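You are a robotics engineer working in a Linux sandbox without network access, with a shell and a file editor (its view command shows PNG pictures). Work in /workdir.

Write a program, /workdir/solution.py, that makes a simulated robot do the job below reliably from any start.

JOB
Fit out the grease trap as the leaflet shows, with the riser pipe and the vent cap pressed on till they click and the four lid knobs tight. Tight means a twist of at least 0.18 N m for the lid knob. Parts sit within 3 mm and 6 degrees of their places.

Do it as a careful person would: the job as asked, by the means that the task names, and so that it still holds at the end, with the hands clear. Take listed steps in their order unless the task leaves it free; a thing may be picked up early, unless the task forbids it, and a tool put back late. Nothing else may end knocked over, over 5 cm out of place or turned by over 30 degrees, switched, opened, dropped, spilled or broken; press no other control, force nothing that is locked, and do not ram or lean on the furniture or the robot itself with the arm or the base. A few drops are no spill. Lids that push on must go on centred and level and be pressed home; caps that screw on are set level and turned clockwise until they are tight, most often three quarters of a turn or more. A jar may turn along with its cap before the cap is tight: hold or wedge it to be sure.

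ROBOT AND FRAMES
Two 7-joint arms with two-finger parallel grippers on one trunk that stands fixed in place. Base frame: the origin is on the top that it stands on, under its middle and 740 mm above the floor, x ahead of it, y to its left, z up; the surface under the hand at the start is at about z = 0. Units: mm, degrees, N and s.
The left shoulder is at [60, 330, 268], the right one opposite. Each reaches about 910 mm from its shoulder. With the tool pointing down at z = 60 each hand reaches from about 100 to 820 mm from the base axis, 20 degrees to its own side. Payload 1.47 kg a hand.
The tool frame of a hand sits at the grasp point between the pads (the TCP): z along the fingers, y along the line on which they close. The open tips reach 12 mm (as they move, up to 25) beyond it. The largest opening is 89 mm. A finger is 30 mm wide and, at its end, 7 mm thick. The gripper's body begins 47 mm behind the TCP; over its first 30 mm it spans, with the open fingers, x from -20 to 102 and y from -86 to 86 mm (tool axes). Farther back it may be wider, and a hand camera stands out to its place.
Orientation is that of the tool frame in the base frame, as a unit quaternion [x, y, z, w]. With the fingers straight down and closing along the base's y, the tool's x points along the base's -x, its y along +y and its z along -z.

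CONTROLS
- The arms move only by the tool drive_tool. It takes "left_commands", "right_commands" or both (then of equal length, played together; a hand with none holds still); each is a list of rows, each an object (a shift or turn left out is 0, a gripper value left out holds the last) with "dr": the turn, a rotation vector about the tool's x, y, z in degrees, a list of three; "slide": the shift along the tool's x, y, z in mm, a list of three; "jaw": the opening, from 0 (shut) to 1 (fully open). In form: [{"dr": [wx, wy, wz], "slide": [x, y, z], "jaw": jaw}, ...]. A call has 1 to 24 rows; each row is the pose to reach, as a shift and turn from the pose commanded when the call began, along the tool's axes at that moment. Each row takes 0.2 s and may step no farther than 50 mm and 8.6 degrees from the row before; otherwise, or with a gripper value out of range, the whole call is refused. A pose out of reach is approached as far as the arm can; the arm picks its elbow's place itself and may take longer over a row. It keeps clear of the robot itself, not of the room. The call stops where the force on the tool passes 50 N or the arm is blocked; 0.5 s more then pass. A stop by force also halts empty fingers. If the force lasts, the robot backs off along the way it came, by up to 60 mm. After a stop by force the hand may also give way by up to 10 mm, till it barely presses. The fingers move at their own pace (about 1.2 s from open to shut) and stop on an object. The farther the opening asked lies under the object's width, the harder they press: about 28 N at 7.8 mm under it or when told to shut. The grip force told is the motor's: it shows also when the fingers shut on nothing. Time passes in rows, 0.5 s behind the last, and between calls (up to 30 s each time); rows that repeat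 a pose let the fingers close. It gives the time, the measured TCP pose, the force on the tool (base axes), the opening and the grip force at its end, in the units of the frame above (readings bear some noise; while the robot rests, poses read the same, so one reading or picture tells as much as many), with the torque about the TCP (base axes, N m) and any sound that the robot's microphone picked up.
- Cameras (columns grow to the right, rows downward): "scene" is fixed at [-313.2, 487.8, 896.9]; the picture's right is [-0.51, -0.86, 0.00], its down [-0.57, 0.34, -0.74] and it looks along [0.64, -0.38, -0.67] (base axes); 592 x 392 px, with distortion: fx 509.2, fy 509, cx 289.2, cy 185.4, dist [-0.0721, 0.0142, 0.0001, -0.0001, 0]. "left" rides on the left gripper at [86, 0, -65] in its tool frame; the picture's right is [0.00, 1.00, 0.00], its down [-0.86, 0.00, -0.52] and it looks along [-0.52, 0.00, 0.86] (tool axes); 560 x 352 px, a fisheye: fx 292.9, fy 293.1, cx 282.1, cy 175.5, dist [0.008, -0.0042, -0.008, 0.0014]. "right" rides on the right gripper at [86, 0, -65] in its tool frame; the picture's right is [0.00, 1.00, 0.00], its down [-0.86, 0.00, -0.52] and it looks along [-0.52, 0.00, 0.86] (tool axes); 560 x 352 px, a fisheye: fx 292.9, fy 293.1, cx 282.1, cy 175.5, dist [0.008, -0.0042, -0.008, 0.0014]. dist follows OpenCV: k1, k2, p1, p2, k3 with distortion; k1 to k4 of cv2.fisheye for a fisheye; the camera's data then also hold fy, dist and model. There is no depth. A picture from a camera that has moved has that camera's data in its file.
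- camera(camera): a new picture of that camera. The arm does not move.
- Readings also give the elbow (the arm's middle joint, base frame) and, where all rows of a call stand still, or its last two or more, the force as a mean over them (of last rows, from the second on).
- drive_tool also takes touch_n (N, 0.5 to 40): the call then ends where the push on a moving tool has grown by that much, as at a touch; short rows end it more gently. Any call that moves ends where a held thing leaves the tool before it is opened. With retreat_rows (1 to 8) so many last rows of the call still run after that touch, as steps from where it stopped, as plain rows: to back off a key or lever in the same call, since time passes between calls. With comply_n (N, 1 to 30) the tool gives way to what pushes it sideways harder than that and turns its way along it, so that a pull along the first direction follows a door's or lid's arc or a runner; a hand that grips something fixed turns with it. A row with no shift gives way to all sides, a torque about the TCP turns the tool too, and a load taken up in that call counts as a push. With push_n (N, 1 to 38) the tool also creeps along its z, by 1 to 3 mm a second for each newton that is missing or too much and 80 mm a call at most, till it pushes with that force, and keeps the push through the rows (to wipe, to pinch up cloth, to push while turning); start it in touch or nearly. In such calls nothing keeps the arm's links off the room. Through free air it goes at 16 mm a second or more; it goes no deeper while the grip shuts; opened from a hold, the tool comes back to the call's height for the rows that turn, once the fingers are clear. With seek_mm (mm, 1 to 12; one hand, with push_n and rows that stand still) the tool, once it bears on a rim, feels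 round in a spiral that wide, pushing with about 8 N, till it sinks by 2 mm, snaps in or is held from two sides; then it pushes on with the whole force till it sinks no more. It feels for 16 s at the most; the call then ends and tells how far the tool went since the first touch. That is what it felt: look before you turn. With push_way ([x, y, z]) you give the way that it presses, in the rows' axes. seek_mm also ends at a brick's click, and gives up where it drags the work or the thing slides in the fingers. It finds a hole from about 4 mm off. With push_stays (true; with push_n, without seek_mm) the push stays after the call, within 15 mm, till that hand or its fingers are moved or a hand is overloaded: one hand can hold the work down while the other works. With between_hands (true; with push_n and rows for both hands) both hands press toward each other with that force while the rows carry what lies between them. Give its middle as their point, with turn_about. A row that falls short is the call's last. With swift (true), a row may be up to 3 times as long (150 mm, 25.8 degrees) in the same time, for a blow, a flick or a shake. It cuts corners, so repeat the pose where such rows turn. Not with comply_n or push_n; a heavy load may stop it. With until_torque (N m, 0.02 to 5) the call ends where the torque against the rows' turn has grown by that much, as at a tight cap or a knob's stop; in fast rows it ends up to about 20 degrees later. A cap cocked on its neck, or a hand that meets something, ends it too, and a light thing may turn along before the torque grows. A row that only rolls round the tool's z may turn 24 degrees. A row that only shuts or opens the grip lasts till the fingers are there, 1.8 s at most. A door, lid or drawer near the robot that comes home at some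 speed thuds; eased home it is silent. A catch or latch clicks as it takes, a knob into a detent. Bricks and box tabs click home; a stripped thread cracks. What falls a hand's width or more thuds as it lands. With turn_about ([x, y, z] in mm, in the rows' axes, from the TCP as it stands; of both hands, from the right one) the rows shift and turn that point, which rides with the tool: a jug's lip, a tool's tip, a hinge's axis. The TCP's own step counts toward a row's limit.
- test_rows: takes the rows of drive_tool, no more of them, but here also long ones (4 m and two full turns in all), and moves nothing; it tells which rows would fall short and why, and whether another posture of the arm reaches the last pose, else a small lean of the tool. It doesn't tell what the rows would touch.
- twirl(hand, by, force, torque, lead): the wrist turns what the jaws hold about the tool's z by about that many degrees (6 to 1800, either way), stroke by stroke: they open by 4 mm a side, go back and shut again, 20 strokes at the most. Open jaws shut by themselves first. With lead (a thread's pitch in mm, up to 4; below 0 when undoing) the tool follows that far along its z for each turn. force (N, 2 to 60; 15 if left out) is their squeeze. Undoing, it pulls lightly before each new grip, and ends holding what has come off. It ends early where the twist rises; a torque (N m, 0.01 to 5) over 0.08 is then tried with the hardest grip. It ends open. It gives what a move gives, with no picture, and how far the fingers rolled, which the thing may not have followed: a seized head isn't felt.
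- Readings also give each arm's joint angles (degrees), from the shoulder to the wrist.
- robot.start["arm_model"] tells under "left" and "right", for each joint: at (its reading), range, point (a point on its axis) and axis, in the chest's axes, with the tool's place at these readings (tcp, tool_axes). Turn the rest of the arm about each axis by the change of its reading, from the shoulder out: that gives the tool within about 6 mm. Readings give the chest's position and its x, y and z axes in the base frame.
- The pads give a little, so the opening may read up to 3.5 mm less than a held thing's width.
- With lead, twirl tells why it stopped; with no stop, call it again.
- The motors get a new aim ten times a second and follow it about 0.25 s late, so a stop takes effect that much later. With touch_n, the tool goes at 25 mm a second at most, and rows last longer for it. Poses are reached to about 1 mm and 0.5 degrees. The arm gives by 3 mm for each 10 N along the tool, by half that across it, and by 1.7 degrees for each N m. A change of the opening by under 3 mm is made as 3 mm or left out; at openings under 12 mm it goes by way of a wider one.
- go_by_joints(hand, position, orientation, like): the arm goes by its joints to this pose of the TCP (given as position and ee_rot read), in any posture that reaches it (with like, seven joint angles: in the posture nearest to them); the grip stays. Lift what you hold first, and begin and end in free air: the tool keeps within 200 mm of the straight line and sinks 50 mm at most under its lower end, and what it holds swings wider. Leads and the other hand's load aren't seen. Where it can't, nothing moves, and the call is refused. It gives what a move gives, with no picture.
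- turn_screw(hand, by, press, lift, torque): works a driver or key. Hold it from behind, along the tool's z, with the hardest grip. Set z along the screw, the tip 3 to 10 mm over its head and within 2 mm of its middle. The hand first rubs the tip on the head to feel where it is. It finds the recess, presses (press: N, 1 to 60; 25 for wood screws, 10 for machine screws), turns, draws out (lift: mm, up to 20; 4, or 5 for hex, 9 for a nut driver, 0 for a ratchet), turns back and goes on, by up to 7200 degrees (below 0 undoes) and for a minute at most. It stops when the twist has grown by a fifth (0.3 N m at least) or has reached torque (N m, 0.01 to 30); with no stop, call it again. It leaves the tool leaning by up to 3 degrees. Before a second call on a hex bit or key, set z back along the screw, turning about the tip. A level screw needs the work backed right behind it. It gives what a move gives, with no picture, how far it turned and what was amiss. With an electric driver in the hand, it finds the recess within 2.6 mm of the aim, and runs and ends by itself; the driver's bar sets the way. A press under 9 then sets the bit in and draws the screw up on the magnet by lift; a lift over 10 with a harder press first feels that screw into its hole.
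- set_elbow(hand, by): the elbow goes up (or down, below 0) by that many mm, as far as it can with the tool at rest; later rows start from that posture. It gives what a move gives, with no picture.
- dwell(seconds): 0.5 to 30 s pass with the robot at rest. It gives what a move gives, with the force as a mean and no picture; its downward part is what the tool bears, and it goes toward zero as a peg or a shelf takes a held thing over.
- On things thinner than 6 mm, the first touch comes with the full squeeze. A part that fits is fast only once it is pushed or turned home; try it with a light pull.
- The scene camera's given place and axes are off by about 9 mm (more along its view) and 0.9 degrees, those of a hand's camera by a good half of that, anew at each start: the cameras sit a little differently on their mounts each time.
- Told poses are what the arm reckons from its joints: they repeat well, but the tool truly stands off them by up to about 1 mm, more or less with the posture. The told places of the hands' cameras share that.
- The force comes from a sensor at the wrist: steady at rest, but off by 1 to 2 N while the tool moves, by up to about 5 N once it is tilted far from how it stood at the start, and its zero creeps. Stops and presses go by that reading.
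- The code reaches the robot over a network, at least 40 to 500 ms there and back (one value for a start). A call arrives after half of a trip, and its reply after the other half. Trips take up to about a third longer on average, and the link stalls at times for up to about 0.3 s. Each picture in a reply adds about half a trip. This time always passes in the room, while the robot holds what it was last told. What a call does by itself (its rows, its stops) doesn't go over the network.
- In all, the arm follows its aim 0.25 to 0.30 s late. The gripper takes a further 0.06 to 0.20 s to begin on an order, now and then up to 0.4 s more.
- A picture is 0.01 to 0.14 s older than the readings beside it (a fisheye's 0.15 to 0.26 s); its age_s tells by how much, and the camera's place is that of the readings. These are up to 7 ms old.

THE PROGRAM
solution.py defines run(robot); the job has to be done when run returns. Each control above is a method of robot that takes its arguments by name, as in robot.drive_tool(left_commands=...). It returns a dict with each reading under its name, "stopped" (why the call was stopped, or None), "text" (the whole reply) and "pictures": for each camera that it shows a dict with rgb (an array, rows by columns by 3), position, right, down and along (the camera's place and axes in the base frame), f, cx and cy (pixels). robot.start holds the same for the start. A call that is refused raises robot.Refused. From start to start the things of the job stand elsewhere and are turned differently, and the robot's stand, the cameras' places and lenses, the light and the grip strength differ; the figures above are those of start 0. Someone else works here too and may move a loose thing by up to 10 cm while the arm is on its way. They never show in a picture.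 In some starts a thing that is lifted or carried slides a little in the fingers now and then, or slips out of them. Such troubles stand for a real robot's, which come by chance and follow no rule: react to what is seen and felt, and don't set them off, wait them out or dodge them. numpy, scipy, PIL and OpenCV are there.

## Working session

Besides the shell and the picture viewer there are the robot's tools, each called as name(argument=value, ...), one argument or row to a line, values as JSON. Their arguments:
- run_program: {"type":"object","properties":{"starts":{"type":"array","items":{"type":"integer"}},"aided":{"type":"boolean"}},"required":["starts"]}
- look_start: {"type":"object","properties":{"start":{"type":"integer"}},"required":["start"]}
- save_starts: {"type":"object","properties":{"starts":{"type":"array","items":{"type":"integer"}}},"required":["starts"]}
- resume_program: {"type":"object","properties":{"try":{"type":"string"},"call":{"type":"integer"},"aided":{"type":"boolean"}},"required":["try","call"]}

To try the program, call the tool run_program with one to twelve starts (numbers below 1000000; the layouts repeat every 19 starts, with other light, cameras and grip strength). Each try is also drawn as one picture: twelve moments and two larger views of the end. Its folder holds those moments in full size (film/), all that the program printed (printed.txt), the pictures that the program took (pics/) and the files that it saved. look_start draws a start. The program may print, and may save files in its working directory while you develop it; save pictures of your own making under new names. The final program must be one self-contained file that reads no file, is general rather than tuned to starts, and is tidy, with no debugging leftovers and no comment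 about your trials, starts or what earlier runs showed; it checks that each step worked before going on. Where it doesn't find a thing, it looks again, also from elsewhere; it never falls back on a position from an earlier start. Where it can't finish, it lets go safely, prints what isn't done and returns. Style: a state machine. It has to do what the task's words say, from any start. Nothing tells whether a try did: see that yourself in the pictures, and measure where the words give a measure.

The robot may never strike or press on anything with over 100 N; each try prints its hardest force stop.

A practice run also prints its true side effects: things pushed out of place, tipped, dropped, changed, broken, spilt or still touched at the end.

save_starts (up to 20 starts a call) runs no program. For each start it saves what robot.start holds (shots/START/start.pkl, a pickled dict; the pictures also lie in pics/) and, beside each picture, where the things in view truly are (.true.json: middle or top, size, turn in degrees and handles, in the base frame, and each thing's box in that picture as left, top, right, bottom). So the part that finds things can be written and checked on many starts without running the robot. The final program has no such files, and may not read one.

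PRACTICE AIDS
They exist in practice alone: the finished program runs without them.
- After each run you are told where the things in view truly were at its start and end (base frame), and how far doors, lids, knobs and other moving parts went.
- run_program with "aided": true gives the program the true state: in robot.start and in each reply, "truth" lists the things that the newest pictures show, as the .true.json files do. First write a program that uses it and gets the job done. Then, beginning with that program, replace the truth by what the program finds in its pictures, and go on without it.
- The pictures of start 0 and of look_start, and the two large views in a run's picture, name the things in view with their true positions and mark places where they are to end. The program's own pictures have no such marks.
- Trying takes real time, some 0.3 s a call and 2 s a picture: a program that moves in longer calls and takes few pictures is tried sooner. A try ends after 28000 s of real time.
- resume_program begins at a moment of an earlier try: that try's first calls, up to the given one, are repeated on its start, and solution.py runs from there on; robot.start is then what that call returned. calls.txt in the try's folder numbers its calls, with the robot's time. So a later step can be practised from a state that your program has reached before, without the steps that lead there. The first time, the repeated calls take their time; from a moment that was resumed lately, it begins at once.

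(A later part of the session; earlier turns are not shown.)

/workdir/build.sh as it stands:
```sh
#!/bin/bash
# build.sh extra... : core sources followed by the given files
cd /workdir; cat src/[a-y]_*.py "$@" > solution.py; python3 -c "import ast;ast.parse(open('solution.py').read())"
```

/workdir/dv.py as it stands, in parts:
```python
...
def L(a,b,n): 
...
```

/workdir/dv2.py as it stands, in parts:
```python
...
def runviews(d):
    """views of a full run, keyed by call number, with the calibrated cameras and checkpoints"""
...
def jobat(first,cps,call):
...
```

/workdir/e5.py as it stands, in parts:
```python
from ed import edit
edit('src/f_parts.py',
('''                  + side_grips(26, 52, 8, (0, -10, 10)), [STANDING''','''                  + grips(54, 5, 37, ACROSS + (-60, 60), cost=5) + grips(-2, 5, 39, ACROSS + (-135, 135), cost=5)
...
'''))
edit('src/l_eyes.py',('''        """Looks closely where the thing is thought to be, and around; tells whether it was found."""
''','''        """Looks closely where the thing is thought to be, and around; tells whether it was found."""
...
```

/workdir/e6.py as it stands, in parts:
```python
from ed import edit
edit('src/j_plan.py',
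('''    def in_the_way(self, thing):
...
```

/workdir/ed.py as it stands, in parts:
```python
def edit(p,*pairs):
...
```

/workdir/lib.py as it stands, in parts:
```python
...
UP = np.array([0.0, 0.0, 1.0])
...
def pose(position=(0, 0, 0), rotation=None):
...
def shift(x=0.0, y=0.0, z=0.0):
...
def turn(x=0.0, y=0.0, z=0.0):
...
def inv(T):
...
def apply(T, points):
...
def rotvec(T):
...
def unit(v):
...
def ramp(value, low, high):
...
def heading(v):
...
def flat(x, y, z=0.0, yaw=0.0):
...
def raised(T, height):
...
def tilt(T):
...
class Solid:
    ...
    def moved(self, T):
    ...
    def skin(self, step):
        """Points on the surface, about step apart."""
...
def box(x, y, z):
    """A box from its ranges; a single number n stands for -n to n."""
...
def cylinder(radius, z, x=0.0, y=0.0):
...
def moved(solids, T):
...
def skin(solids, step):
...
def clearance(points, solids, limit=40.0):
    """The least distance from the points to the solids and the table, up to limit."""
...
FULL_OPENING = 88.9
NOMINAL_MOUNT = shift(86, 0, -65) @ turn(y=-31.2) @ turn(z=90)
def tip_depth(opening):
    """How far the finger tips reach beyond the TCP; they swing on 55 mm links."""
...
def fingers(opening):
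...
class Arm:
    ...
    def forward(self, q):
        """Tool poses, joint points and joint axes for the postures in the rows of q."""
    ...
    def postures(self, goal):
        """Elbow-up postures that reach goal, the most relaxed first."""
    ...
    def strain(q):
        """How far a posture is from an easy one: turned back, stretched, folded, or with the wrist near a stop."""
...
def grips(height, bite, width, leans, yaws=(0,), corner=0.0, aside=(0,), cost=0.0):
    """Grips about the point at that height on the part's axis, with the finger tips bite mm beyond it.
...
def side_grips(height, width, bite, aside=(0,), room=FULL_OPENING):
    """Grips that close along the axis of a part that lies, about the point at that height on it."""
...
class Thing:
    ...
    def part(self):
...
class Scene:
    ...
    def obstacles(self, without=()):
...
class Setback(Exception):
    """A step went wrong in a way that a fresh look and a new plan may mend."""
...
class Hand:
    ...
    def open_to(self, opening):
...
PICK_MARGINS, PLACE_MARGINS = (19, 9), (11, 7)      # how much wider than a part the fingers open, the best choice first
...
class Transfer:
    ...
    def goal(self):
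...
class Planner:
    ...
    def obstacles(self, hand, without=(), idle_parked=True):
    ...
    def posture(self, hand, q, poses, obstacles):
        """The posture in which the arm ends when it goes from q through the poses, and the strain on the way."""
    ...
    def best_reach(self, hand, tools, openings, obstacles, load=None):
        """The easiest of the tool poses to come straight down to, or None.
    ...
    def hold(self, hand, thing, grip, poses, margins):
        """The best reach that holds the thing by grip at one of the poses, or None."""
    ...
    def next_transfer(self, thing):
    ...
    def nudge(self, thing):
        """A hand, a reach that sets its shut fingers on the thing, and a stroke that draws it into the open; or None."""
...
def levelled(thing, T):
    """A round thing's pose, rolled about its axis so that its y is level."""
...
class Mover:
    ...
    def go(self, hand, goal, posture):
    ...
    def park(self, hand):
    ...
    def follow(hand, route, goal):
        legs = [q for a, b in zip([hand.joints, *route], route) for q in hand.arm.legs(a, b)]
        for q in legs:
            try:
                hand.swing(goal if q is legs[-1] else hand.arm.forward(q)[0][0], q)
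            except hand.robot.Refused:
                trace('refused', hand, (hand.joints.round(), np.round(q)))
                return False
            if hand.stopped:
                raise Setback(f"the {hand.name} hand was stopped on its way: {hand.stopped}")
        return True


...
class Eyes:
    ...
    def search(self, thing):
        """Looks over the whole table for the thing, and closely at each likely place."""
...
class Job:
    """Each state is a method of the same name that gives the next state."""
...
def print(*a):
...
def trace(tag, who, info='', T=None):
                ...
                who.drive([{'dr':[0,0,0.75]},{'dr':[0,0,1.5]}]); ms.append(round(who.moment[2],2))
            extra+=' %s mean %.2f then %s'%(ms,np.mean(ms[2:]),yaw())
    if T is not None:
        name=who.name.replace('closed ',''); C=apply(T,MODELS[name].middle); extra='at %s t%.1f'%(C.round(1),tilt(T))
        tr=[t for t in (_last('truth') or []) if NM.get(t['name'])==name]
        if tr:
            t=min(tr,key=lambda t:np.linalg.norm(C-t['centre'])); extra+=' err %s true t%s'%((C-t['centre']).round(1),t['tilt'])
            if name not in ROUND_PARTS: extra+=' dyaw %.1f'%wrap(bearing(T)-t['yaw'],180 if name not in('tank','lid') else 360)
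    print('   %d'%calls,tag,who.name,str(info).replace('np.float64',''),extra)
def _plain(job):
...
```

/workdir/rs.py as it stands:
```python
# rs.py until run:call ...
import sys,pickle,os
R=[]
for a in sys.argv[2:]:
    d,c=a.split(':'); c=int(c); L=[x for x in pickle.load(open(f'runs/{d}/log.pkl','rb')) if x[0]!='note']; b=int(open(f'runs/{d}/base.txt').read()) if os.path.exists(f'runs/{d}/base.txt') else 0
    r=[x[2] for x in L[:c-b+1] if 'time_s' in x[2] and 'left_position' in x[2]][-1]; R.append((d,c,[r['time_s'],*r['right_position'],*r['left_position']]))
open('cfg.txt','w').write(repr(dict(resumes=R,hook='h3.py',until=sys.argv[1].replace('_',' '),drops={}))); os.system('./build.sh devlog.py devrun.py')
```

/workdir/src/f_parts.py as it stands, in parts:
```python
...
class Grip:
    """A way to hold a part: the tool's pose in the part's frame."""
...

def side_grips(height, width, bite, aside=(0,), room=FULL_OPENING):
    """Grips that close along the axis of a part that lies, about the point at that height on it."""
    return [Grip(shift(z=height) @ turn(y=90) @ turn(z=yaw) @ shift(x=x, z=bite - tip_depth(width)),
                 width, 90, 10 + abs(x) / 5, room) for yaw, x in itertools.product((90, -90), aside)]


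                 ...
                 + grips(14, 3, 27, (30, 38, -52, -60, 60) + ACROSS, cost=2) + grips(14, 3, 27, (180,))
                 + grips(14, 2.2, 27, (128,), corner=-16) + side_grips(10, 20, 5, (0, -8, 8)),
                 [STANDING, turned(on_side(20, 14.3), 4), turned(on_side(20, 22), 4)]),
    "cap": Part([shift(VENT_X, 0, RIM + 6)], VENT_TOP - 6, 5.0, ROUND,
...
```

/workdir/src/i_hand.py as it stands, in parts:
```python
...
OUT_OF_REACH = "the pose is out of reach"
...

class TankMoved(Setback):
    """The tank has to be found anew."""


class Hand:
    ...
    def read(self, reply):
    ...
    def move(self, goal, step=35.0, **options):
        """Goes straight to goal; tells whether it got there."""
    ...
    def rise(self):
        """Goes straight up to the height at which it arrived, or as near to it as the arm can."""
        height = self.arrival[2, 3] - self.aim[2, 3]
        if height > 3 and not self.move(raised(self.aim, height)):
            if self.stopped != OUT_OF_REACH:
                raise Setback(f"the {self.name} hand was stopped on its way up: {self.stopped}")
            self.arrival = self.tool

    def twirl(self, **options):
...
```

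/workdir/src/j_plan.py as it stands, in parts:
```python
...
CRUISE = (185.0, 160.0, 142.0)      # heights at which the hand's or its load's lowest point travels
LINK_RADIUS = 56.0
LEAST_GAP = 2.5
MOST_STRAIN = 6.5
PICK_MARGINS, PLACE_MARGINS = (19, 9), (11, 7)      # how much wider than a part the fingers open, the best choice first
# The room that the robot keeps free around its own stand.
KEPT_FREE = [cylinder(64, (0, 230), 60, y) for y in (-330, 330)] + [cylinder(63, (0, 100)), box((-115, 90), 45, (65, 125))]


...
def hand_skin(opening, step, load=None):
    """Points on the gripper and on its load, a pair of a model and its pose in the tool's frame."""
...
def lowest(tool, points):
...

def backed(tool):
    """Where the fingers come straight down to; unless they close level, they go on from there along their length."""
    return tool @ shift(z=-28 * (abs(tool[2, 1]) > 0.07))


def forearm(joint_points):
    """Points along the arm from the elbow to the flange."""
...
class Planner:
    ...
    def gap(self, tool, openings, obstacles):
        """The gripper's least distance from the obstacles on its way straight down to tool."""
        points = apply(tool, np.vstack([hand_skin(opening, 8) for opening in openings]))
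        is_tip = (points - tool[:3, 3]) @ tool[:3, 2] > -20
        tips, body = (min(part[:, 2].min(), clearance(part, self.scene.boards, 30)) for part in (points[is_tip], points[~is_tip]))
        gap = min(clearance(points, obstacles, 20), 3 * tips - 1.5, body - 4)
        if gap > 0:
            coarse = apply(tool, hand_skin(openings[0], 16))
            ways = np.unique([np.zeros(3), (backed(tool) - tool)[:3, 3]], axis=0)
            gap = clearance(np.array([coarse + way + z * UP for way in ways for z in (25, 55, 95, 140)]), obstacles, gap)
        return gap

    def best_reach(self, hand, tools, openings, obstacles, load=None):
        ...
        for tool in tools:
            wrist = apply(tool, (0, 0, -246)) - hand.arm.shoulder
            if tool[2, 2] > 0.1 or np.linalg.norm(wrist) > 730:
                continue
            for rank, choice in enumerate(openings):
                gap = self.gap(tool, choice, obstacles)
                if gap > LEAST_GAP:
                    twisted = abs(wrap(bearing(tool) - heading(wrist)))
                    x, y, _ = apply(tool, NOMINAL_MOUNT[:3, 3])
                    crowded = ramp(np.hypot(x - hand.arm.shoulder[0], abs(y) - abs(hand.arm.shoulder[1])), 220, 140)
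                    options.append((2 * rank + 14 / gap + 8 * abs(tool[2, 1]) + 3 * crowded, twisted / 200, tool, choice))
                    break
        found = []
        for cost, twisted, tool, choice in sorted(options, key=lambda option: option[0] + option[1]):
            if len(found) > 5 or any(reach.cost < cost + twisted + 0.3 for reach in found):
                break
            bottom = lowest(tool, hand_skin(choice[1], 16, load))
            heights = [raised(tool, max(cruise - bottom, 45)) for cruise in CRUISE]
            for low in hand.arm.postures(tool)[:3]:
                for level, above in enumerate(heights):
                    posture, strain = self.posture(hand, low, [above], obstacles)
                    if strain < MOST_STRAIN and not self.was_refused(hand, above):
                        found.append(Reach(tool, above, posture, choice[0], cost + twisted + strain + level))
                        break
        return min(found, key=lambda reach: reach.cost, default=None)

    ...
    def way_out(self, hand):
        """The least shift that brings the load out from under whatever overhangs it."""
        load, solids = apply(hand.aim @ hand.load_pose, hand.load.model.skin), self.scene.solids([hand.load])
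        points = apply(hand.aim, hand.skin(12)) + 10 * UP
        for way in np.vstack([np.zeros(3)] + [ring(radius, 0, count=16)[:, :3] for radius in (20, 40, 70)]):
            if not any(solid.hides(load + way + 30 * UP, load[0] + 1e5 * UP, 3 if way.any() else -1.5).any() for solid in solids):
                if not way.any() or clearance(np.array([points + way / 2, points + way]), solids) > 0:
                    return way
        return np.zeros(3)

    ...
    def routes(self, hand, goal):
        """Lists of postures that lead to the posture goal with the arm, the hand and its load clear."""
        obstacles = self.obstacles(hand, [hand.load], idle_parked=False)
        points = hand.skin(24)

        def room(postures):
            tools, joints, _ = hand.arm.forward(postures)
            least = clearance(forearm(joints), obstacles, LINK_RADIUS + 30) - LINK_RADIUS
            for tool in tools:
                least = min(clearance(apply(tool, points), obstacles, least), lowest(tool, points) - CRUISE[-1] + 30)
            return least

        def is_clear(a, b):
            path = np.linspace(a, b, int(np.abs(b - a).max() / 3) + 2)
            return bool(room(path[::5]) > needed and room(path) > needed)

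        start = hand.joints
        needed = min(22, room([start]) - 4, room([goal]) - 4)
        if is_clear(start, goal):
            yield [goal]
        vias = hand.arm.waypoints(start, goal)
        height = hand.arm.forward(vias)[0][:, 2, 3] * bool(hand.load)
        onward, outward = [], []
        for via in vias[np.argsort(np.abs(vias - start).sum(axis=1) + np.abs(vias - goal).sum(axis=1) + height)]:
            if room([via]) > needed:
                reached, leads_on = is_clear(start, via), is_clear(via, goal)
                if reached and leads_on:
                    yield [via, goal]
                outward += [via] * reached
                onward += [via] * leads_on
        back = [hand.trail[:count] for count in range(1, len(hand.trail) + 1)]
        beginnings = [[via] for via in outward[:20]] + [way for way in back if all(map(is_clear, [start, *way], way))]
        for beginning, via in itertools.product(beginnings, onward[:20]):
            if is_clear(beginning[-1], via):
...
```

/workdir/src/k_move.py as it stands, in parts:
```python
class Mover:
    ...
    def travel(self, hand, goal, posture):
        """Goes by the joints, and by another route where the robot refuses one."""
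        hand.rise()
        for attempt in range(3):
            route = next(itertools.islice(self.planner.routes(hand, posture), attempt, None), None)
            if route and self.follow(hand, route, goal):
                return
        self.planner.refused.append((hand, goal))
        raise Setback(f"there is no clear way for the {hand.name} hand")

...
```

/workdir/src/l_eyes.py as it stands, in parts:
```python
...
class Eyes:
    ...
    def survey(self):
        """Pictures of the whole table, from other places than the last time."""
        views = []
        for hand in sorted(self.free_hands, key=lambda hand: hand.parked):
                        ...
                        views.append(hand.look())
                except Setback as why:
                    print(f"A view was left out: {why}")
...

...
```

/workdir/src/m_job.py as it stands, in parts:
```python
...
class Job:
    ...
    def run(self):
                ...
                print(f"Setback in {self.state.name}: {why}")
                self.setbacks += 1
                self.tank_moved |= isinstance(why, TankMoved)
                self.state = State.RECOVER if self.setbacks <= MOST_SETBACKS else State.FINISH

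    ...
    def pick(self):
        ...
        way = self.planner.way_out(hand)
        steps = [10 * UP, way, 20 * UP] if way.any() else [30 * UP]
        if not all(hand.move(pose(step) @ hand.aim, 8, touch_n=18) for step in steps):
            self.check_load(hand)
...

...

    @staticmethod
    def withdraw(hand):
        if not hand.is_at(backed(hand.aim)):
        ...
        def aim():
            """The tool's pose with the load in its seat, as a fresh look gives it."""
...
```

```bash
cd /workdir && cp -r src src_bak_1750 && cat ed.py && python3 - <<'E'
from ed import edit
edit('src/j_plan.py',
('''KEPT_FREE = [cylinder(64, (0, 230), 60, y) for y in (-330, 330)] + [cylinder(63, (0, 100)), box((-115, 90), 45, (65, 125))]
''','''KEPT_FREE = [cylinder(radius, z, x, y) for y in (-330, 330) for radius, z, x in (
    (64, (25, 230), 60), (62, (90, 165), 68), (68, (30, 95), 76), (62, (23, 30), 76), (56, (15, 23), 76))]
KEPT_FREE += [cylinder(63, (0, 100)), box((-115, 90), 45, (65, 125))]
'''),
('''def backed(tool):
    """Where the fingers come straight down to; unless they close level, they go on from there along their length."""
    return tool @ shift(z=-28 * (abs(tool[2, 1]) > 0.07))
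''','''def from_stand(point):
    return np.hypot(point[0] - 60, abs(point[1]) - 330)


def is_cramped(tool):
    return from_stand(tool[:3, 3]) < 130


def backed(tool):
    """Where the fingers come straight down to; askew or by a stand, they go on from there along their length."""
    return tool @ shift(z=-28 * (abs(tool[2, 1]) > 0.07 or is_cramped(tool)))
'''),
('''            ways = np.unique([np.zeros(3), (backed(tool) - tool)[:3, 3]], axis=0)
            gap = clearance(np.array([coarse + way + z * UP for way in ways for z in (25, 55, 95, 140)]), obstacles, gap)
''','''            back = (backed(tool) - tool)[:3, 3]
            ways = [back + z * UP for z in (0, 25, 55, 95, 140)]
            if back.any() and not is_cramped(tool):
                ways += [z * UP for z in (25, 55, 95, 140)]
            gap = clearance(np.array([coarse + way for way in ways]), obstacles, gap)
'''),
('''                    x, y, _ = apply(tool, NOMINAL_MOUNT[:3, 3])
                    crowded = ramp(np.hypot(x - hand.arm.shoulder[0], abs(y) - abs(hand.arm.shoulder[1])), 220, 140)
''','''                    crowded = ramp(from_stand(apply(tool, NOMINAL_MOUNT[:3, 3])), 220, 140)
'''),
('''            bottom = lowest(tool, hand_skin(choice[1], 16, load))
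            heights = [raised(tool, max(cruise - bottom, 45)) for cruise in CRUISE]
''','''            foot = backed(tool) if is_cramped(tool) else tool
            bottom = lowest(foot, hand_skin(choice[1], 16, load))
            heights = [raised(foot, max(cruise - bottom, 45)) for cruise in CRUISE]
'''),
('''        points = hand.skin(24)

        def room(postures):
            tools, joints, _ = hand.arm.forward(postures)
            least = clearance(forearm(joints), obstacles, LINK_RADIUS + 30) - LINK_RADIUS
            for tool in tools:
                least = min(clearance(apply(tool, points), obstacles, least), lowest(tool, points) - CRUISE[-1] + 30)
            return least

        def is_clear(a, b):
            path = np.linspace(a, b, int(np.abs(b - a).max() / 3) + 2)
            return bool(room(path[::5]) > needed and room(path) > needed)

        start = hand.joints
        needed = min(22, room([start]) - 4, room([goal]) - 4)
''','''        points, start = hand.skin(24), hand.joints

        def room(postures, solids):
            tools, joints, _ = hand.arm.forward(postures)
            least = clearance(forearm(joints), solids, LINK_RADIUS + 30) - LINK_RADIUS
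            for tool in tools:
                least = clearance(apply(tool, points), solids, least)
            return least

        def level(postures):
            return min(lowest(tool, points) for tool in hand.arm.forward(postures)[0])

        def is_free(postures):
            return bool(level(postures) > floor and room(postures, far) > ROUTE_GAP and room(postures, near) > tight)

        def is_clear(a, b):
            path = np.linspace(a, b, int(np.abs(b - a).max() / 3) + 2)
            return is_free(path[::5]) and is_free(path)

        # Only what the two ends already lie close to may be passed more closely.
        near, far = [], []
        for solid in obstacles:
            (near if room([start, goal], [solid]) < ROUTE_GAP + 4 else far).append(solid)
        tight = min(ROUTE_GAP, room([start, goal], near) - 4)
        floor = min(CRUISE[-1] - 8, level([start, goal]) - 4)
'''),
('''            if room([via]) > needed:
''','''            if is_free([via]):
'''),
('''LEAST_GAP = 2.5
''','''LEAST_GAP, ROUTE_GAP = 2.5, 22.0
'''),
('''        """The least shift that brings the load out from under whatever overhangs it."""
''','''        """The least shift that brings the load and the fingers out from under whatever overhangs them."""
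        if is_cramped(hand.aim):
            return (backed(hand.aim) - hand.aim)[:3, 3]
'''),
('''            if hand.stopped:
                raise Setback(f"the {hand.name} hand was stopped on its way: {hand.stopped}")
''','''            if hand.stopped:
                hand.arrival = raised(hand.tool, 60)
                raise Collision(f"the {hand.name} hand was stopped on its way: {hand.stopped}")
''') if False else ('LINK_RADIUS = 56.0','LINK_RADIUS = 56.0'))
E
grep -n "def edit" -A8 ed.py; grep -n "stopped on its way" src/*.py
```

```text
def edit(p,*pairs):
    p='/workdir/'+p; s=open(p).read()
    for a,b in pairs:
        assert s.count(a)==1,(p,a,s.count(a))
        s=s.replace(a,b)
    open(p,'w').write(s)
1:def edit(p,*pairs):
2-    p='/workdir/'+p; s=open(p).read()
3-    for a,b in pairs:
4-        assert s.count(a)==1,(p,a,s.count(a))
5-        s=s.replace(a,b)
6-    open(p,'w').write(s)
src/i_hand.py:94:                raise Setback(f"the {self.name} hand was stopped on its way up: {self.stopped}")
src/k_move.py:41:                raise Setback(f"the {hand.name} hand was stopped on its way: {hand.stopped}")
src/m_job.py:191:            raise Setback(f"the {hand.name} hand was stopped on its way down: {hand.stopped}")
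```

```bash
cd /workdir && python3 - <<'E'
from ed import edit
edit('src/i_hand.py',
('''class TankMoved(Setback):
    """The tank has to be found anew."""
''','''class NoWay(Setback):
    """A hand can't get to a pose."""


class TankMoved(Setback):
    """The tank has to be found anew."""


class Bump(TankMoved):
    """A hand has run into something, which may have moved."""
'''),
('''        """Goes straight up to the height at which it arrived, or as near to it as the arm can."""
        height = self.arrival[2, 3] - self.aim[2, 3]
        if height > 3 and not self.move(raised(self.aim, height)):
            if self.stopped != OUT_OF_REACH:
                raise Setback(f"the {self.name} hand was stopped on its way up: {self.stopped}")
            self.arrival = self.tool
''','''        """Goes straight up to the height at which it arrived; where the arm can't, it draws back along the fingers."""
        for _ in range(3):
            height = self.arrival[2, 3] - self.aim[2, 3]
            if height < 3 or self.move(raised(self.aim, height)):
                return
            if self.stopped != OUT_OF_REACH:
                raise Setback(f"the {self.name} hand was stopped on its way up: {self.stopped}")
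            if self.arrival[2, 3] - self.aim[2, 3] < 30:
                break
            self.move(self.aim @ shift(z=-20), 10, touch_n=6)
        self.arrival = self.tool
'''))
edit('src/k_move.py',
('''        raise Setback(f"there is no clear way for the {hand.name} hand")''','''        raise NoWay(f"there is no clear way for the {hand.name} hand")'''),
('''    @staticmethod
    def follow(hand, route, goal):''','''    def follow(self, hand, route, goal):'''),
('''            if hand.stopped:
                raise Setback(''','''            if "force" in hand.stopped or "blocked" in hand.stopped:
                self.planner.refused.append((hand, goal))
                hand.arrival = raised(hand.tool, 60)
                raise Bump(f"the {hand.name} hand ran into something: {hand.stopped}")
            if hand.stopped:
                raise Setback('''))
s=open('src/l_eyes.py').read(); assert s.count('except Setback as why')==2; open('src/l_eyes.py','w').write(s.replace('except Setback as why','except NoWay as why'))
edit('src/m_job.py',
('''                self.setbacks += 1
                self.tank_moved''','''                self.setbacks += 4 if isinstance(why, Bump) else 1
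                self.tank_moved'''),
('''        steps = [10 * UP, way, 20 * UP] if way.any() else [30 * UP]
''','''        steps = [3 * UP, way, 27 * UP] if is_cramped(tool) else [10 * UP, way, 20 * UP] if way.any() else [30 * UP]
'''))
E
grep -h "stopped on its" runs/*/trace.txt | sed 's/[0-9.]\+/N/g' | cut -c1-200 | sort | uniq -c | sort -rn | head; 
cat > t50.py <<'E'
from dv2 import *
for run,call in (('036_start105',318),('036_start108',335)):
    V,cps,R,first=runviews('runs/'+run)
    job=jobat(first,cps,call); P=job.planner; th=job.thing
    for hand in job.hands:
        obs=P.obstacles(hand,[th])
        for g in th.part.grips:
            tools=[levelled(th,th.pose)@turn(z=15*k)@g.tool for k in range(24)]
            tools=[t for t in tools if t[2,2]<0.1 and abs(t[2,1])<0.3]
            out=[]
            for t in tools:
                gap=P.gap(t,(min(g.width+9,g.room),g.width),obs)
                if gap>1:
                    qs=hand.arm.postures(t)
                    if qs: out.append((round(t[2,1],2),round(180-tilt(t)),round(gap,1),[round(hand.arm.strain(q),1) for q in qs[:1]]))
            if out:
                h=P.hold(hand,th,g,[th.pose],PICK_MARGINS); print(hand.name,g.lean,g.width,str(out).replace('np.float64',''), h and round(h.cost,1))
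    t0=time.time(); p=P.next_transfer(th); print(p and (p.hand.name,p.grip.lean,p.cost,p.pick.posture.round(),p.goal[:3,3]),time.time()-t0)
E
python3 t50.py
```

```text
      8 Setback in RECOVER: the left hand was stopped on its way up: the pose is out of reach
      8 A view was left out: the right hand was stopped on its way: stopped (right hand): the force on the tool passed its limit at N N (the readings are from after the stop); the commanded pose is now the me
      5 Setback in PICK: the right hand was stopped on its way down: the pose is out of reach
      4 Setback in PICK: the left hand was stopped on its way down: the pose is out of reach
      3 Setback in SCREW: the right hand was stopped on its way down: stopped in row N (right hand): the force on the tool changed by as much as was asked; the commanded pose now lies on the row's line, as fa
      3 Setback in INSERT: the left hand was stopped on its way: stopped (left hand): the held thing left the tool; the commanded pose is now the measured one
      3 Setback in DRAG: the right hand was stopped on its way down: stopped in row N (right hand): the force on the tool changed by as much as was asked; the commanded pose now lies on the row's line, as far
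      1 the left hand was stopped on its way up: the pose is out of reach
      1 Setback in SET_DOWN: the right hand was stopped on its way: stopped (right hand): the held thing left the tool; the commanded pose is now the measured one
      1 Setback in SET_DOWN: the left hand was stopped on its way: stopped (left hand): the held thing left the tool; the commanded pose is now the measured one
None 3.7663841247558594
left 38 27 [((0.0), 38, (3.0), [(4.1)]), ((0.0), 38, (3.9), [(3.8)]), ((0.0), 38, (3.6), [(3.1)])] 8.8
right 30 27 [((0.0), 30, (4.6), [(2.0)])] 8.7
right 30 27 [((0.0), 30, (2.4), [(1.9)]), ((0.0), 30, (6.6), [(2.0)]), ((0.0), 30, (4.1), [(2.8)])] 8.5
right 38 27 [((0.0), 38, (3.0), [(1.5)]), ((0.0), 38, (3.9), [(2.3)]), ((0.0), 38, (3.6), [(2.3)])] 8.4
('right', 30, np.float64(16.83436303798669), array([  28.,    7.,   60.,  132.,  -18.,   16., -167.]), array([202.24, 224.41, 124.5 ])) 9.973367691040039
```

```bash
cd /workdir && cat > t51.py <<'E'
from dv2 import *
V,cps,R,first=runviews('runs/036_start105')
job=jobat(first,cps,318); P=job.planner; th=job.thing
print([ (apply(b.frame,[(sx*b.half[0],sy*b.half[1],0) for sx in(-1,1) for sy in(-1,1)])[:,:2].round().tolist()) for b in job.scene.boards])
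res=[]
for hand in job.hands:
    obs=P.obstacles(hand,[th])
    G=[]
    for bite in (2,3,5):
        for x in (-10,-5,0,5,10):
            for g in side_grips(10,20,bite,(x,)): G.append((('side',bite,x),g))
        for lean in (-150,-142,-135,-128,-120,-105,-90,-75,-60,60,75,90,105,120,128):
            for c in (-8,0,5):
                for g in grips(14,bite,27,(lean,),corner=c): G.append((('cross',bite,lean,c),g))
    for name,g in G:
        for k in range(48):
            t=levelled(th,th.pose)@turn(z=7.5*k)@g.tool
            if t[2,2]>-0.2 or abs(t[2,1])>0.45: continue
            gap=P.gap(t,(g.width+9,g.width),obs)
            if gap>0.5:
                r=P.best_reach(hand,[t],[(g.width+9,g.width)],obs) if gap>2.5 else None
                qs=hand.arm.postures(t)
                if qs: res.append((round(gap,1),hand.name,name,round(t[2,1],2),round(180-tilt(t)),round(heading(-t[:3,2])),qs[0].round().tolist(),r and round(r.cost,1)))
for r in sorted(res,key=lambda r:-r[0])[:40]: print(str(r).replace('np.float64',''))
print(P.nudge(th))
E
time python3 t51.py
```

```text
[[[206.0, -501.0], [178.0, -253.0], [513.0, -467.0], [485.0, -218.0]], [[230.0, 97.0], [179.0, 341.0], [532.0, 160.0], [480.0, 404.0]]]
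((2.8), 'left', ('side', 2, 0), (-0.0), 38, 48, [-34.0, -10.0, 0.0, 169.0, 10.0, 58.0, 6.0], (8.8))
((2.6), 'left', ('side', 3, 0), (-0.0), 38, 48, [-33.0, -10.0, 0.0, 169.0, 10.0, 58.0, 6.0], (9.2))
((2.3), 'left', ('side', 2, 5), (-0.0), 30, 48, [-81.0, -31.0, 60.0, 172.0, 39.0, 64.0, -14.0], None)
((1.3), 'left', ('side', 3, 5), (0.0), 52, 48, [-101.0, 16.0, 60.0, 157.0, -4.0, 67.0, -164.0], None)
((1.1), 'left', ('side', 2, 0), (-0.0), 30, 48, [-80.0, -34.0, 60.0, 173.0, 40.0, 66.0, -15.0], None)
((0.9), 'left', ('side', 2, 5), (0.0), 52, 48, [-100.0, 16.0, 60.0, 157.0, -4.0, 67.0, -164.0], None)
((0.7), 'left', ('side', 5, 5), (0.0), 60, 48, [-106.0, 37.0, 60.0, 151.0, -19.0, 75.0, -149.0], None)
((0.6), 'left', ('side', 3, 0), (-0.0), 30, 48, [-80.0, -33.0, 60.0, 173.0, 40.0, 66.0, -15.0], None)
None
real	0m12.938s
user	0m13.041s
sys	0m0.048s
```

```bash
cd /workdir && python3 - <<'E'
from ed import edit
edit('src/f_parts.py',
('''def side_grips(height, width, bite, aside=(0,), room=FULL_OPENING):''','''def side_grips(height, width, bite, aside=(0,), room=FULL_OPENING, roll=0.0):'''),
('''    return [Grip(shift(z=height) @ turn(y=90) @ turn(z=yaw) @ shift(x=x, z=bite - tip_depth(width)),''','''    return [Grip(shift(z=height) @ turn(z=roll) @ turn(y=90) @ turn(z=yaw) @ shift(x=x, z=bite - tip_depth(width)),'''),
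('''corner=-16) + side_grips(10, 20, 5, (0, -8, 8)),''','''corner=-16) + side_grips(10, 20, 5, (0, -8, 8))
                 + side_grips(10, 20, 2, (-1.5, 1.5), roll=7.5),'''))
E
cat > t52.py <<'E'
from dv2 import *
V,cps,R,first=runviews('runs/036_start105')
job=jobat(first,cps,318); P=job.planner; th=job.thing; T0=th.pose.copy(); rng=np.random.default_rng(0); L=job.hands[0]
for i in range(12):
    c=th.centre if i==0 else c; d=rng.normal(0,1,3)*(i>0)
    th.pose=shift(d[0],d[1],0)@pose(c)@turn(z=4*d[2])@pose(-c)@T0
    gs=[max((P.gap(t,(29,20),P.obstacles(L,[th])),clearance(apply(t,hand_skin(29,4)),KEPT_FREE)) for t in [levelled(th,th.pose)@turn(z=15*k)@g.tool for k in range(24)] if t[2,2]<0) for g in th.part.grips[-4:]]
    t0=time.time(); p=P.next_transfer(th); print(d.round(1),np.round(max(gs),1),p and (p.hand.name,p.grip.lean,round(p.cost,1),p.pick.posture.round(),p.goal[:3,3].round()),round(time.time()-t0))
E
python3 t52.py | sed 's/np.float64//g;s/array//g'
```

```text
[ 0. -0.  0.] [2.3 4.2] None 5
[ 0.1 -0.5  0.4] [2.3 3.8] None 5
[ 1.3  0.9 -0.7] [3. 3.] ('left', 90, (22.9), ([-34., -36.,   0., 151.,   7., 102.,  10.]), ([ 136., -130.,   14.])) 35
[-1.3 -0.6  0. ] [2.3 3. ] None 4
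[-2.3 -0.2 -1.2] [2.3 3.9] None 4
[-0.7 -0.5 -0.3] [2.3 3.9] None 4
[ 0.4  1.  -0.1] [2.3 4.8] None 4
[ 1.4 -0.7  0.4] [2.3 4.5] None 4
[ 0.9  0.1 -0.7] [2.5 2.5] None 4
[-0.9 -0.5  0.2] [2.3 3.1] None 4
[-1.  -0.2 -0.2] [2.3 3.7] None 4
[0.5 0.2 0.4] [2.3 4.3] None 4
```

```bash
cd /workdir && cat > t53.py <<'E'
from dv2 import *
V,cps,R,first=runviews('runs/036_start105')
job=jobat(first,cps,318); P=job.planner; th=job.thing; L=job.hands[0]; obs=P.obstacles(L,[th])
for roll in (-7.5,-6,-4.5,-3,3,4.5,6):
  for bite,x in ((2,0),(2,2),(3,2),(3,0),(4,2),(3,4)):
    best=[]
    for g in side_grips(10,20,bite,(x,-x),roll=roll):
        for k in range(24):
            t=levelled(th,th.pose)@turn(z=15*k)@g.tool
            if 30<180-tilt(t)<40 and t[1,2]<0:
                gap=P.gap(t,(29,20),obs)
                if gap>2.4:
                    pts=apply(t,hand_skin(29,4)); r=P.best_reach(L,[t],[(29,20)],obs)
                    best.append((round(gap,1),round(180-tilt(t),1),round(clearance(pts,KEPT_FREE),1),round(pts[:,2].min(),1),r and round(r.cost,1),[q.round().tolist() for q in L.arm.postures(t)[:1]]))
    if best: print(roll,bite,x,str(max(best,key=lambda b:b[0])).replace('np.float64',''))
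E
python3 t53.py
```

```text
-7.5 2 0 ((2.8), 37.5, (2.8), (2.4), (8.8), [[-34.0, -10.0, 0.0, 169.0, 10.0, 58.0, 6.0]])
-7.5 3 0 ((2.6), 37.5, (2.7), (1.6), (9.2), [[-33.0, -10.0, 0.0, 169.0, 10.0, 58.0, 6.0]])
-6 2 0 ((2.8), 39.0, (2.8), (2.1), (8.6), [[-34.0, -8.0, 0.0, 168.0, 10.0, 59.0, 6.0]])
3 2 2 ((3.7), 33.0, (3.7), (2.3), (8.6), [[-33.0, -16.0, 0.0, 173.0, 10.0, 56.0, 7.0]])
4.5 2 0 ((2.5), 34.5, (2.4), (3.0), (10.1), [[-33.0, -14.0, 0.0, 172.0, 10.0, 57.0, 7.0]])
4.5 2 2 ((3.5), 34.5, (4.1), (1.9), (8.5), [[-33.0, -14.0, 0.0, 171.0, 10.0, 56.0, 7.0]])
6 2 0 ((2.9), 36.0, (2.8), (2.7), (9.0), [[-33.0, -12.0, 0.0, 170.0, 10.0, 57.0, 6.0]])
6 2 2 ((2.4), 36.0, (4.5), (1.6), None, [[-33.0, -11.0, 0.0, 170.0, 10.0, 57.0, 6.0]])
6 3 0 ((2.5), 36.0, (2.4), (1.9), None, [[-33.0, -12.0, 0.0, 170.0, 10.0, 57.0, 6.0]])
```

```bash
cd /workdir && cat > t_probe2.py <<'E'


import re
def trace(*a, **k): pass
def run(robot):
    np.set_printoptions(suppress=True,precision=1,linewidth=170)
    job=Job(robot); L,R=job.hands; job.scene.clutter=[box((240, 720), 960, (0, 135)), box((470, 720), 960, (0, 275))]
    job.mover.park(L); job.mover.park(R)
    def test(h,Ts):
        Ds=[inv(h.aim)@T for T in Ts]
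        t=robot.test_rows(**{h.name+'_commands':[{'slide':list(D[:3,3]),'dr':list(rotvec(D))} for D in Ds]})['text']
        m=re.search(r'row (\d): ([^;]*); short by ([\d.]+)',t); return m and (int(m[1]),m[2][-14:],float(m[3]))
    def probe(h,name,t,op):
        out=unit((t[:3,3]-(60,330,0))*(1,1,0)); far=pose(15*out)@t; top=raised(backed(far),170)
        try: job.mover.go(h,top,h.arm.postures(top)[0])
        except (Setback,IndexError) as e: print(h.name,name,'no way',e); return
        h.open_to(op); res=[]
        for T in (t,t@shift(z=-10),t@shift(z=-20),backed(t),raised(backed(t),30)):
            m=test(h,[backed(far),pose(15*out)@T,pose(-15*out)@T])
            res.append('%s/%.1f'%('ok' if not m else m if m[0]<3 else 15-m[2],clearance(apply(T,hand_skin(op,4)),KEPT_FREE)))
        print(h.name,name,'true/model',res,'trip',test(h,[raised(backed(t),170),backed(t),t,backed(t),raised(backed(t),170)]),h.joints.round())
    K=pose((160,355,13.5))@turn(z=137.8)@turn(y=90)@shift(z=-10)
    def pick(gs,lo,hi,d):
        return max((t for g in gs for t in [K@turn(z=15*k)@g.tool for k in range(24)] if lo<180-tilt(t)<hi and abs(t[2,1])<0.1 and t[:2,2]@d<0 and t[2,0]<0),key=lambda t:clearance(apply(t,hand_skin(29,4)),KEPT_FREE))
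    for roll,bite,x in ((4.5,2,2),(6,2,0),(3,2,2),(0,3,4)):
        probe(L,('side',roll,bite,x),pick(side_grips(10,20,bite,(x,-x),roll=roll),29,38,(0.67,0.74)),29)
    for h in (L,R):
        for lean,c in ((120,0),(128,-16),(128,-8),(-120,0)):
            g,=grips(14,3,27,(lean,),corner=c); t=min((K@turn(z=15*k)@g.tool for k in range(24)),key=lambda t:t[2,2]); probe(h,('cross',lean,c),t,36)
    for h,lean,a in ((L,38,-81),(L,38,-66),(R,30,-81),(R,30,-66),(R,38,-66),(R,30,-51)):
        g,=grips(14,3,27,(lean,)); probe(h,('stand',lean,a),flat(73,246,0,a+180)@g.tool,36)
E
./build.sh t_probe2.py
```

```text
(no output)
```

run_program(
  starts=[105],
  aided=true,
)

```text
start 105: the program ran to its end; ended at 98 s after 150 calls; force stops 0; side effects: none; picture: runs/039_start105/film.png
truly, at the start (base frame, mm): grease trap tank middle [335.0, -60.0, 67.0], turned -90.0 degrees; inlet baffle middle [397.0, 345.0, 59.0], turned -78.0 degrees; outlet baffle middle [407.0, 296.0, 57.0], turned -78.0 degrees; strainer basket middle [431.0, 209.0, 59.0], turned -78.0 degrees; trap lid middle [399.0, -404.0, 38.0], turned -1.0 degrees; riser pipe middle [278.0, 149.0, 27.0], turned 1.0 degrees; lid knob middle [160.0, 355.0, 13.0], turned -134.0 degrees; lid knob middle [368.0, 459.0, 10.0], turned -179.0 degrees; lid knob middle [161.0, 102.0, 10.0], turned -102.0 degrees; lid knob middle [470.0, 153.0, 18.0], turned -64.0 degrees; vent cap middle [335.0, 230.0, 18.0], turned -88.0 degrees; leaflet middle [603.0, -60.0, 133.0], turned -90.0 degrees; trap parts board middle [356.0, 250.0, 17.0], turned -78.0 degrees; trap lid board middle [345.0, -360.0, 9.0], turned -84.0 degrees
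truly, at the end (base frame, mm): grease trap tank middle [335.0, -60.0, 67.0], turned -90.0 degrees; inlet baffle middle [397.0, 345.0, 59.0], turned -78.0 degrees; outlet baffle middle [407.0, 296.0, 57.0], turned -78.0 degrees; strainer basket middle [431.0, 209.0, 59.0], turned -78.0 degrees; trap lid middle [399.0, -404.0, 38.0], turned -1.0 degrees; riser pipe middle [278.0, 149.0, 27.0], turned 1.0 degrees; lid knob middle [160.0, 355.0, 13.0], turned -134.0 degrees; lid knob middle [368.0, 459.0, 10.0], turned -179.0 degrees; lid knob middle [161.0, 102.0, 10.0], turned -102.0 degrees; lid knob middle [470.0, 153.0, 18.0], turned -64.0 degrees; vent cap middle [335.0, 230.0, 18.0], turned -88.0 degrees; trap parts board middle [356.0, 250.0, 17.0], turned -78.0 degrees
truly, parts that move: tile snapper lever turns from 0 (shut) to 55 (open) degrees: -0 at the start, -0 to -0 on the way, -0 at the end; green trial tile slides from 0 (shut) to 4 (open) mm: 0 at the start, 0 to 0 on the way, 0 at the end
.0/8.8', 'ok/13.0', 'ok/13.0'] trip None [-33. -41.  -0. 156.   8.  97.  13.]
left ('side', 0, 3, 4) true/model ['9.0/4.3', '10.0/5.9', '10.0/8.9', 'ok/12.7', 'ok/12.7'] trip None [-33. -44.   0. 157.   8.  96.  14.]
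left ('cross', 120, 0) true/model ['-8.0/-9.7', '-8.0/-10.2', '-8.0/-7.0', '-5.0/-4.2', '-5.0/-4.2'] trip (2, "e robot's body", 50.0) [ 18. -49.   0. 156. -12. 101. -24.]
left ('cross', 128, -16) true/model ['5.0/-1.0', '5.0/-0.5', '5.0/2.1', '5.0/5.6', '5.0/5.6'] trip None [ 20. -38.   1. 158. -13.  97. -19.]
left ('cross', 128, -8) true/model ['-1.0/-4.9', '-1.0/-4.3', '-1.0/-1.4', '1.0/2.0', '1.0/2.0'] trip (3, "e robot's body", 23.0) [ 20. -37.   1. 152. -12. 101. -20.]
left ('cross', -120, 0) true/model ['-10.0/-9.7', '-8.0/-10.2', '-14.0/-7.0', '-5.0/-4.2', '-4.0/-4.2'] trip (2, "e robot's body", 50.0) [-20. -58.  30. 156.   2.  98. 130.]
right ('cross', 120, 0) true/model ['-8.0/-9.7', '-8.0/-10.2', '-6.0/-7.0', '-4.0/-4.2', '-4.0/-4.2'] trip (2, "e robot's body", 49.0) [ 70.  35.   1.  76.  31.  61. 100.]
right ('cross', 128, -16) true/model ['5.0/-1.0', '5.0/-0.5', '5.0/2.1', '6.0/5.6', '6.0/5.6'] trip None [69. 35.  1. 83. 44. 55. 88.]
right ('cross', 128, -8) true/model ['-1.0/-4.9', '-1.0/-4.3', '-1.0/-1.4', '3.0/2.0', '2.0/2.0'] trip (3, "e robot's body", 22.0) [68. 32.  0. 83. 43. 58. 90.]
right ('cross', -120, 0) true/model ["(1, ' the other arm', 127.0)/-9.7", "(1, ' the other arm', 127.0)/-10.2", "(1, ' the other arm', 127.0)/-7.0", "(1, ' the other arm', 127.0)/-4.2", "(1, ' the other arm', 127.0)/-4.2"] trip (1, ' the other arm', 13.0) [ 71.  34.   1.  76.  31.  60. -80.]
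left ('stand', 38, -81) true/model ['10.0/5.4', '10.0/6.6', 'ok/12.7', 'ok/17.7', 'ok/17.7'] trip None [ 79. -34.   2. 149.   1. 103.  -1.]
left ('stand', 38, -66) true/model ['5.0/0.8', '5.0/0.6', '7.0/6.6', 'ok/11.5', 'ok/11.5'] trip None [ 71. -35.   0. 150.   3. 103.   4.]
right ('stand', 30, -81) true/model ['7.0/4.8', '7.0/4.7', '10.0/9.5', 'ok/13.5', 'ok/13.5'] trip None [ 81.  -3.   6. 132.  16.  22. 156.]
right ('stand', 30, -66) true/model ['2.0/-0.4', '2.0/0.2', '4.0/3.4', '7.0/7.3', '7.0/7.3'] trip None [ 81.  -1.   4. 128.  30.  30. 127.]
right ('stand', 38, -66) true/model ['5.0/0.8', '4.0/0.6', '7.0/6.6', '11.0/11.5', '11.0/11.5'] trip None [ 82.  -3.   3. 133.  50.  24. 109.]
right ('stand', 30, -51) true/model ['-4.0/-5.5', '-4.0/-3.9', '-1.0/-2.5', '1.0/1.0', '1.0/1.0'] trip (3, "e robot's body", 23.0) [ 79.   2.   2. 122.  35.  40. 108.]
```

```bash
cd /workdir && head -7 runs/039_start105/printed.txt | cut -c1-330
```

```text
left ('side', 4.5, 2, 2) true/model ['9.0/4.4', '9.0/4.4', '10.0/9.4', 'ok/13.7', 'ok/13.7'] trip None [-35. -39.   1. 155.   8.  97.  12.]
left ('side', 6, 2, 0) true/model ['6.0/3.1', '6.0/2.9', '9.0/8.4', 'ok/12.9', 'ok/12.9'] trip None [-35. -35.  -0. 149.   8. 101.  12.]
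left ('side', 3, 2, 2) true/model ['8.0/3.9', '9.0/4.1', '9.0/8.8', 'ok/13.0', 'ok/13.0'] trip None [-33. -41.  -0. 156.   8.  97.  13.]
left ('side', 0, 3, 4) true/model ['9.0/4.3', '10.0/5.9', '10.0/8.9', 'ok/12.7', 'ok/12.7'] trip None [-33. -44.   0. 157.   8.  96.  14.]
left ('cross', 120, 0) true/model ['-8.0/-9.7', '-8.0/-10.2', '-8.0/-7.0', '-5.0/-4.2', '-5.0/-4.2'] trip (2, "e robot's body", 50.0) [ 18. -49.   0. 156. -12. 101. -24.]
left ('cross', 128, -16) true/model ['5.0/-1.0', '5.0/-0.5', '5.0/2.1', '5.0/5.6', '5.0/5.6'] trip None [ 20. -38.   1. 158. -13.  97. -19.]
left ('cross', 128, -8) true/model ['-1.0/-4.9', '-1.0/-4.3', '-1.0/-1.4', '1.0/2.0', '1.0/2.0'] trip (3, "e robot's body", 23.0) [ 20. -37.   1. 152. -12. 101. -20.]
```

```bash
cd /workdir && python3 - <<'E'
from ed import edit
edit('src/f_parts.py',('side_grips(10, 20, 2, (-1.5, 1.5), roll=7.5)','side_grips(10, 20, 2, (-1, 1), roll=4.5)'))
edit('src/j_plan.py',('(64, (25, 230), 60), (62, (90, 165), 68), (68, (30, 95), 76), (62, (23, 30), 76), (56, (15, 23), 76))]','(64, (30, 230), 60), (62, (90, 165), 68), (67, (33, 95), 76), (59, (24, 33), 76), (53, (15, 24), 76))]'))
E
python3 t52.py | sed 's/np.float64//g;s/array//g'; python3 t50.py | sed 's/np.float64//g;s/array//g'
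```

```text
[ 0. -0.  0.] [4.4 4.4] ('left', 90, (21.6), ([-36., -40.,   0., 153.,   7., 101.,  11.]), ([ 136., -130.,   14.])) 33
[ 0.1 -0.5  0.4] [3.6 3.6] ('left', 90, (22.4), ([-37., -40.,   0., 153.,   7., 101.,  12.]), ([ 136., -130.,   14.])) 32
[ 1.3  0.9 -0.7] [5.7 5.7] ('left', 90, (20.7), ([-34., -39.,   0., 153.,   6., 101.,  10.]), ([ 136., -130.,   14.])) 33
[-1.3 -0.6  0. ] [3. 3.] ('left', 90, (23.2), ([-36., -40.,   0., 153.,   7., 101.,  11.]), ([ 136., -130.,   14.])) 34
[-2.3 -0.2 -1.2] [4.8 4.8] ('left', 90, (21.3), ([-33., -40.,   0., 153.,   6., 101.,   9.]), ([ 136., -130.,   14.])) 33
[-0.7 -0.5 -0.3] [4.1 4.1] ('left', 90, (21.8), ([-35., -40.,   0., 153.,   7., 101.,  11.]), ([ 136., -130.,   14.])) 33
[ 0.4  1.  -0.1] [5.2 5.6] ('left', 90, (21.0), ([-36., -40.,   0., 153.,   7., 101.,  11.]), ([ 136., -130.,   14.])) 34
[ 1.4 -0.7  0.4] [4.5 4.5] ('left', 90, (21.5), ([-36., -40.,   0., 153.,   7., 101.,  12.]), ([ 136., -130.,   14.])) 35
[ 0.9  0.1 -0.7] [5.2 6.6] ('left', 90, (20.9), ([-34., -39.,   0., 153.,   6., 101.,  10.]), ([ 136., -130.,   14.])) 35
[-0.9 -0.5  0.2] [3. 3.] ('left', 90, (23.2), ([-36., -40.,   0., 153.,   7., 101.,  12.]), ([ 136., -130.,   14.])) 34
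[-1.  -0.2 -0.2] [3.8 3.8] ('left', 90, (22.2), ([-35., -40.,   0., 153.,   7., 101.,  11.]), ([ 136., -130.,   14.])) 35
[0.5 0.2 0.4] [4.3 4.3] ('left', 90, (21.8), ([-37., -40.,   0., 153.,   7., 101.,  12.]), ([ 136., -130.,   14.])) 36
left 90 20 [((0.0), 60, (1.1), [(2.4)])] None
left 90 20 [((-0.0), 30, (2.0), [(6.0)])] None
left 90 20 [((-0.0), 34, (2.7), [(3.5)])] 11.7
left 90 20 [((-0.0), 34, (4.4), [(3.5)])] 9.7
('left', 90, (21.590450737776468), ([-36., -40.,   0., 153.,   7., 101.,  11.]), ([ 136. , -130. ,   14.3])) 34.907779693603516
left 38 27 [((0.0), 38, (3.9), [(4.1)]), ((0.0), 38, (3.9), [(3.8)]), ((0.0), 38, (3.9), [(3.1)])] 8.8
right 30 27 [((0.0), 30, (2.1), [(2.0)]), ((0.0), 30, (6.5), [(2.0)]), ((0.0), 30, (2.6), [(2.8)])] 7.8
right 30 27 [((0.0), 30, (4.7), [(1.9)]), ((0.0), 30, (8.5), [(2.0)]), ((0.0), 30, (5.3), [(2.8)])] 6.6
right 38 27 [((0.0), 38, (3.9), [(1.5)]), ((0.0), 38, (3.9), [(2.3)]), ((0.0), 38, (3.9), [(2.3)])] 6.7
('right', 30, (15.923287553530797), ([  28.,    7.,   60.,  132.,  -18.,   16., -167.]), ([202.24, 224.41, 124.5 ])) 9.11702275276184
```

```bash
cd /workdir && cat simall.sh; python3 rs.py x 036_start105:318 036_start108:335; cat cfg.txt; (OMP_NUM_THREADS=1 nohup python3 sim0.py 0 1 2 3 4 5 6 7 8 9 10 11 12 13 14 15 16 17 18 > s1.txt 2>&1 &) ; sleep 2
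```

```text
cd /workdir; sh mklib.sh
OMP_NUM_THREADS=1 python3 sim0.py 0 2 4 6 8 10 12 14 16 > s1.txt 2>&1 &
OMP_NUM_THREADS=1 python3 sim0.py 1 3 5 7 9 11 13 15 17 18 > s2.txt 2>&1; wait; cat s1.txt s2.txt | grep -v "riser.* lean-\?[0-9]* cost [3-7]\.\|outlet baffle" | sed 's/vant [lr] 2 0\..s//'
{'resumes': [('036_start105', 318, [678.7, 58.0, -835.3, 438.0, 230.3, 313.6, 178.5]), ('036_start108', 335, [795.9, 58.7, -836.6, 437.8, 113.8, 178.2, 177.3])], 'hook': 'h3.py', 'until': 'x', 'drops': {}}
```

resume_program(
  try="036_start105",
  call=318,
  aided=true,
)

```text
start 105: the program ran to its end; ended at 2006 s after 414 calls; force stops 0; side effects: none; picture: runs/040_start105/film.png
truly, at the start (base frame, mm): grease trap tank middle [335.0, -60.0, 67.0], turned -90.0 degrees; inlet baffle middle [397.0, 345.0, 59.0], turned -78.0 degrees; outlet baffle middle [407.0, 296.0, 57.0], turned -78.0 degrees; strainer basket middle [431.0, 209.0, 59.0], turned -78.0 degrees; trap lid middle [399.0, -404.0, 38.0], turned -1.0 degrees; riser pipe middle [278.0, 149.0, 27.0], turned 1.0 degrees; lid knob middle [160.0, 355.0, 13.0], turned -134.0 degrees; lid knob middle [368.0, 459.0, 10.0], turned -179.0 degrees; lid knob middle [161.0, 102.0, 10.0], turned -102.0 degrees; lid knob middle [470.0, 153.0, 18.0], turned -64.0 degrees; vent cap middle [335.0, 230.0, 18.0], turned -88.0 degrees; leaflet middle [603.0, -60.0, 133.0], turned -90.0 degrees; trap parts board middle [356.0, 250.0, 17.0], turned -78.0 degrees; trap lid board middle [345.0, -360.0, 9.0], turned -84.0 degrees
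truly, at the end (base frame, mm): grease trap tank middle [335.0, -60.0, 67.0], turned -90.0 degrees; trap lid middle [335.0, -60.0, 138.0], turned -90.0 degrees; lid knob middle [250.0, 40.0, 131.0], turned 137.0 degrees; lid knob middle [420.0, -160.0, 131.0], turned 45.0 degrees; lid knob middle [420.0, 40.0, 131.0], turned -85.0 degrees; lid knob middle [250.0, -160.0, 131.0], turned -91.0 degrees; vent cap middle [335.0, -150.0, 134.0], turned -117.0 degrees
truly, parts that move: tile snapper lever turns from 0 (shut) to 55 (open) degrees: -0 at the start, -0 to -0 on the way, -0 at the end; green trial tile slides from 0 (shut) to 4 (open) mm: 0 at the start, 0 to 0 on the way, 0 at the end; cream trial tile slides from 0 (shut) to 4 (open) mm: 0 at the start, 0 to 0 on the way, 0 at the end; snapper scoring carriage slides from 0 (shut) to 270 (open) mm: 0 at the start, 0 to 0 on the way, 0 at the end
Setback in INSERT: the tank is no longer where it was
Setback in INSERT: the tank is no longer where it was
Setback in INSERT: the tank is no longer where it was
Setback in INSERT: the tank is no longer where it was
Setback in INSERT: the tank is no longer where it was
DONE knob [([250.0, 40.0, 131.0], 137.0, 0), ([368.0, 459.0, 10.0], -179.0, 0), ([161.0, 102.0, 10.0], -102.0, 0), ([470.0, 153.0, 18.0], -64.0, 0)] setbacks 6 plans 5
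DONE knob [([250.0, 40.0, 131.0], 137.0, 0), ([368.0, 459.0, 10.0], -179.0, 0), ([420.0, 40.0, 131.0], -86.0, 0), ([470.0, 153.0, 18.0], -64.0, 0)] setbacks 0 plans 1
DONE knob [([250.0, 40.0, 131.0], 137.0, 0), ([420.0, -160.0, 131.0], 45.0, 0), ([420.0, 40.0, 131.0], -85.0, 0), ([470.0, 153.0, 18.0], -64.0, 0)] setbacks 0 plans 1
DONE knob [([250.0, 40.0, 131.0], 137.0, 0), ([420.0, -160.0, 131.0], 45.0, 0), ([420.0, 40.0, 131.0], -85.0, 0), ([250.0, -160.0, 131.0], -91.0, 0)] setbacks 0 plans 1
DONE cap [([335.0, -150.0, 134.0], -117.0, 0)] setbacks 0 plans 1
The grease trap is fitted out.
```

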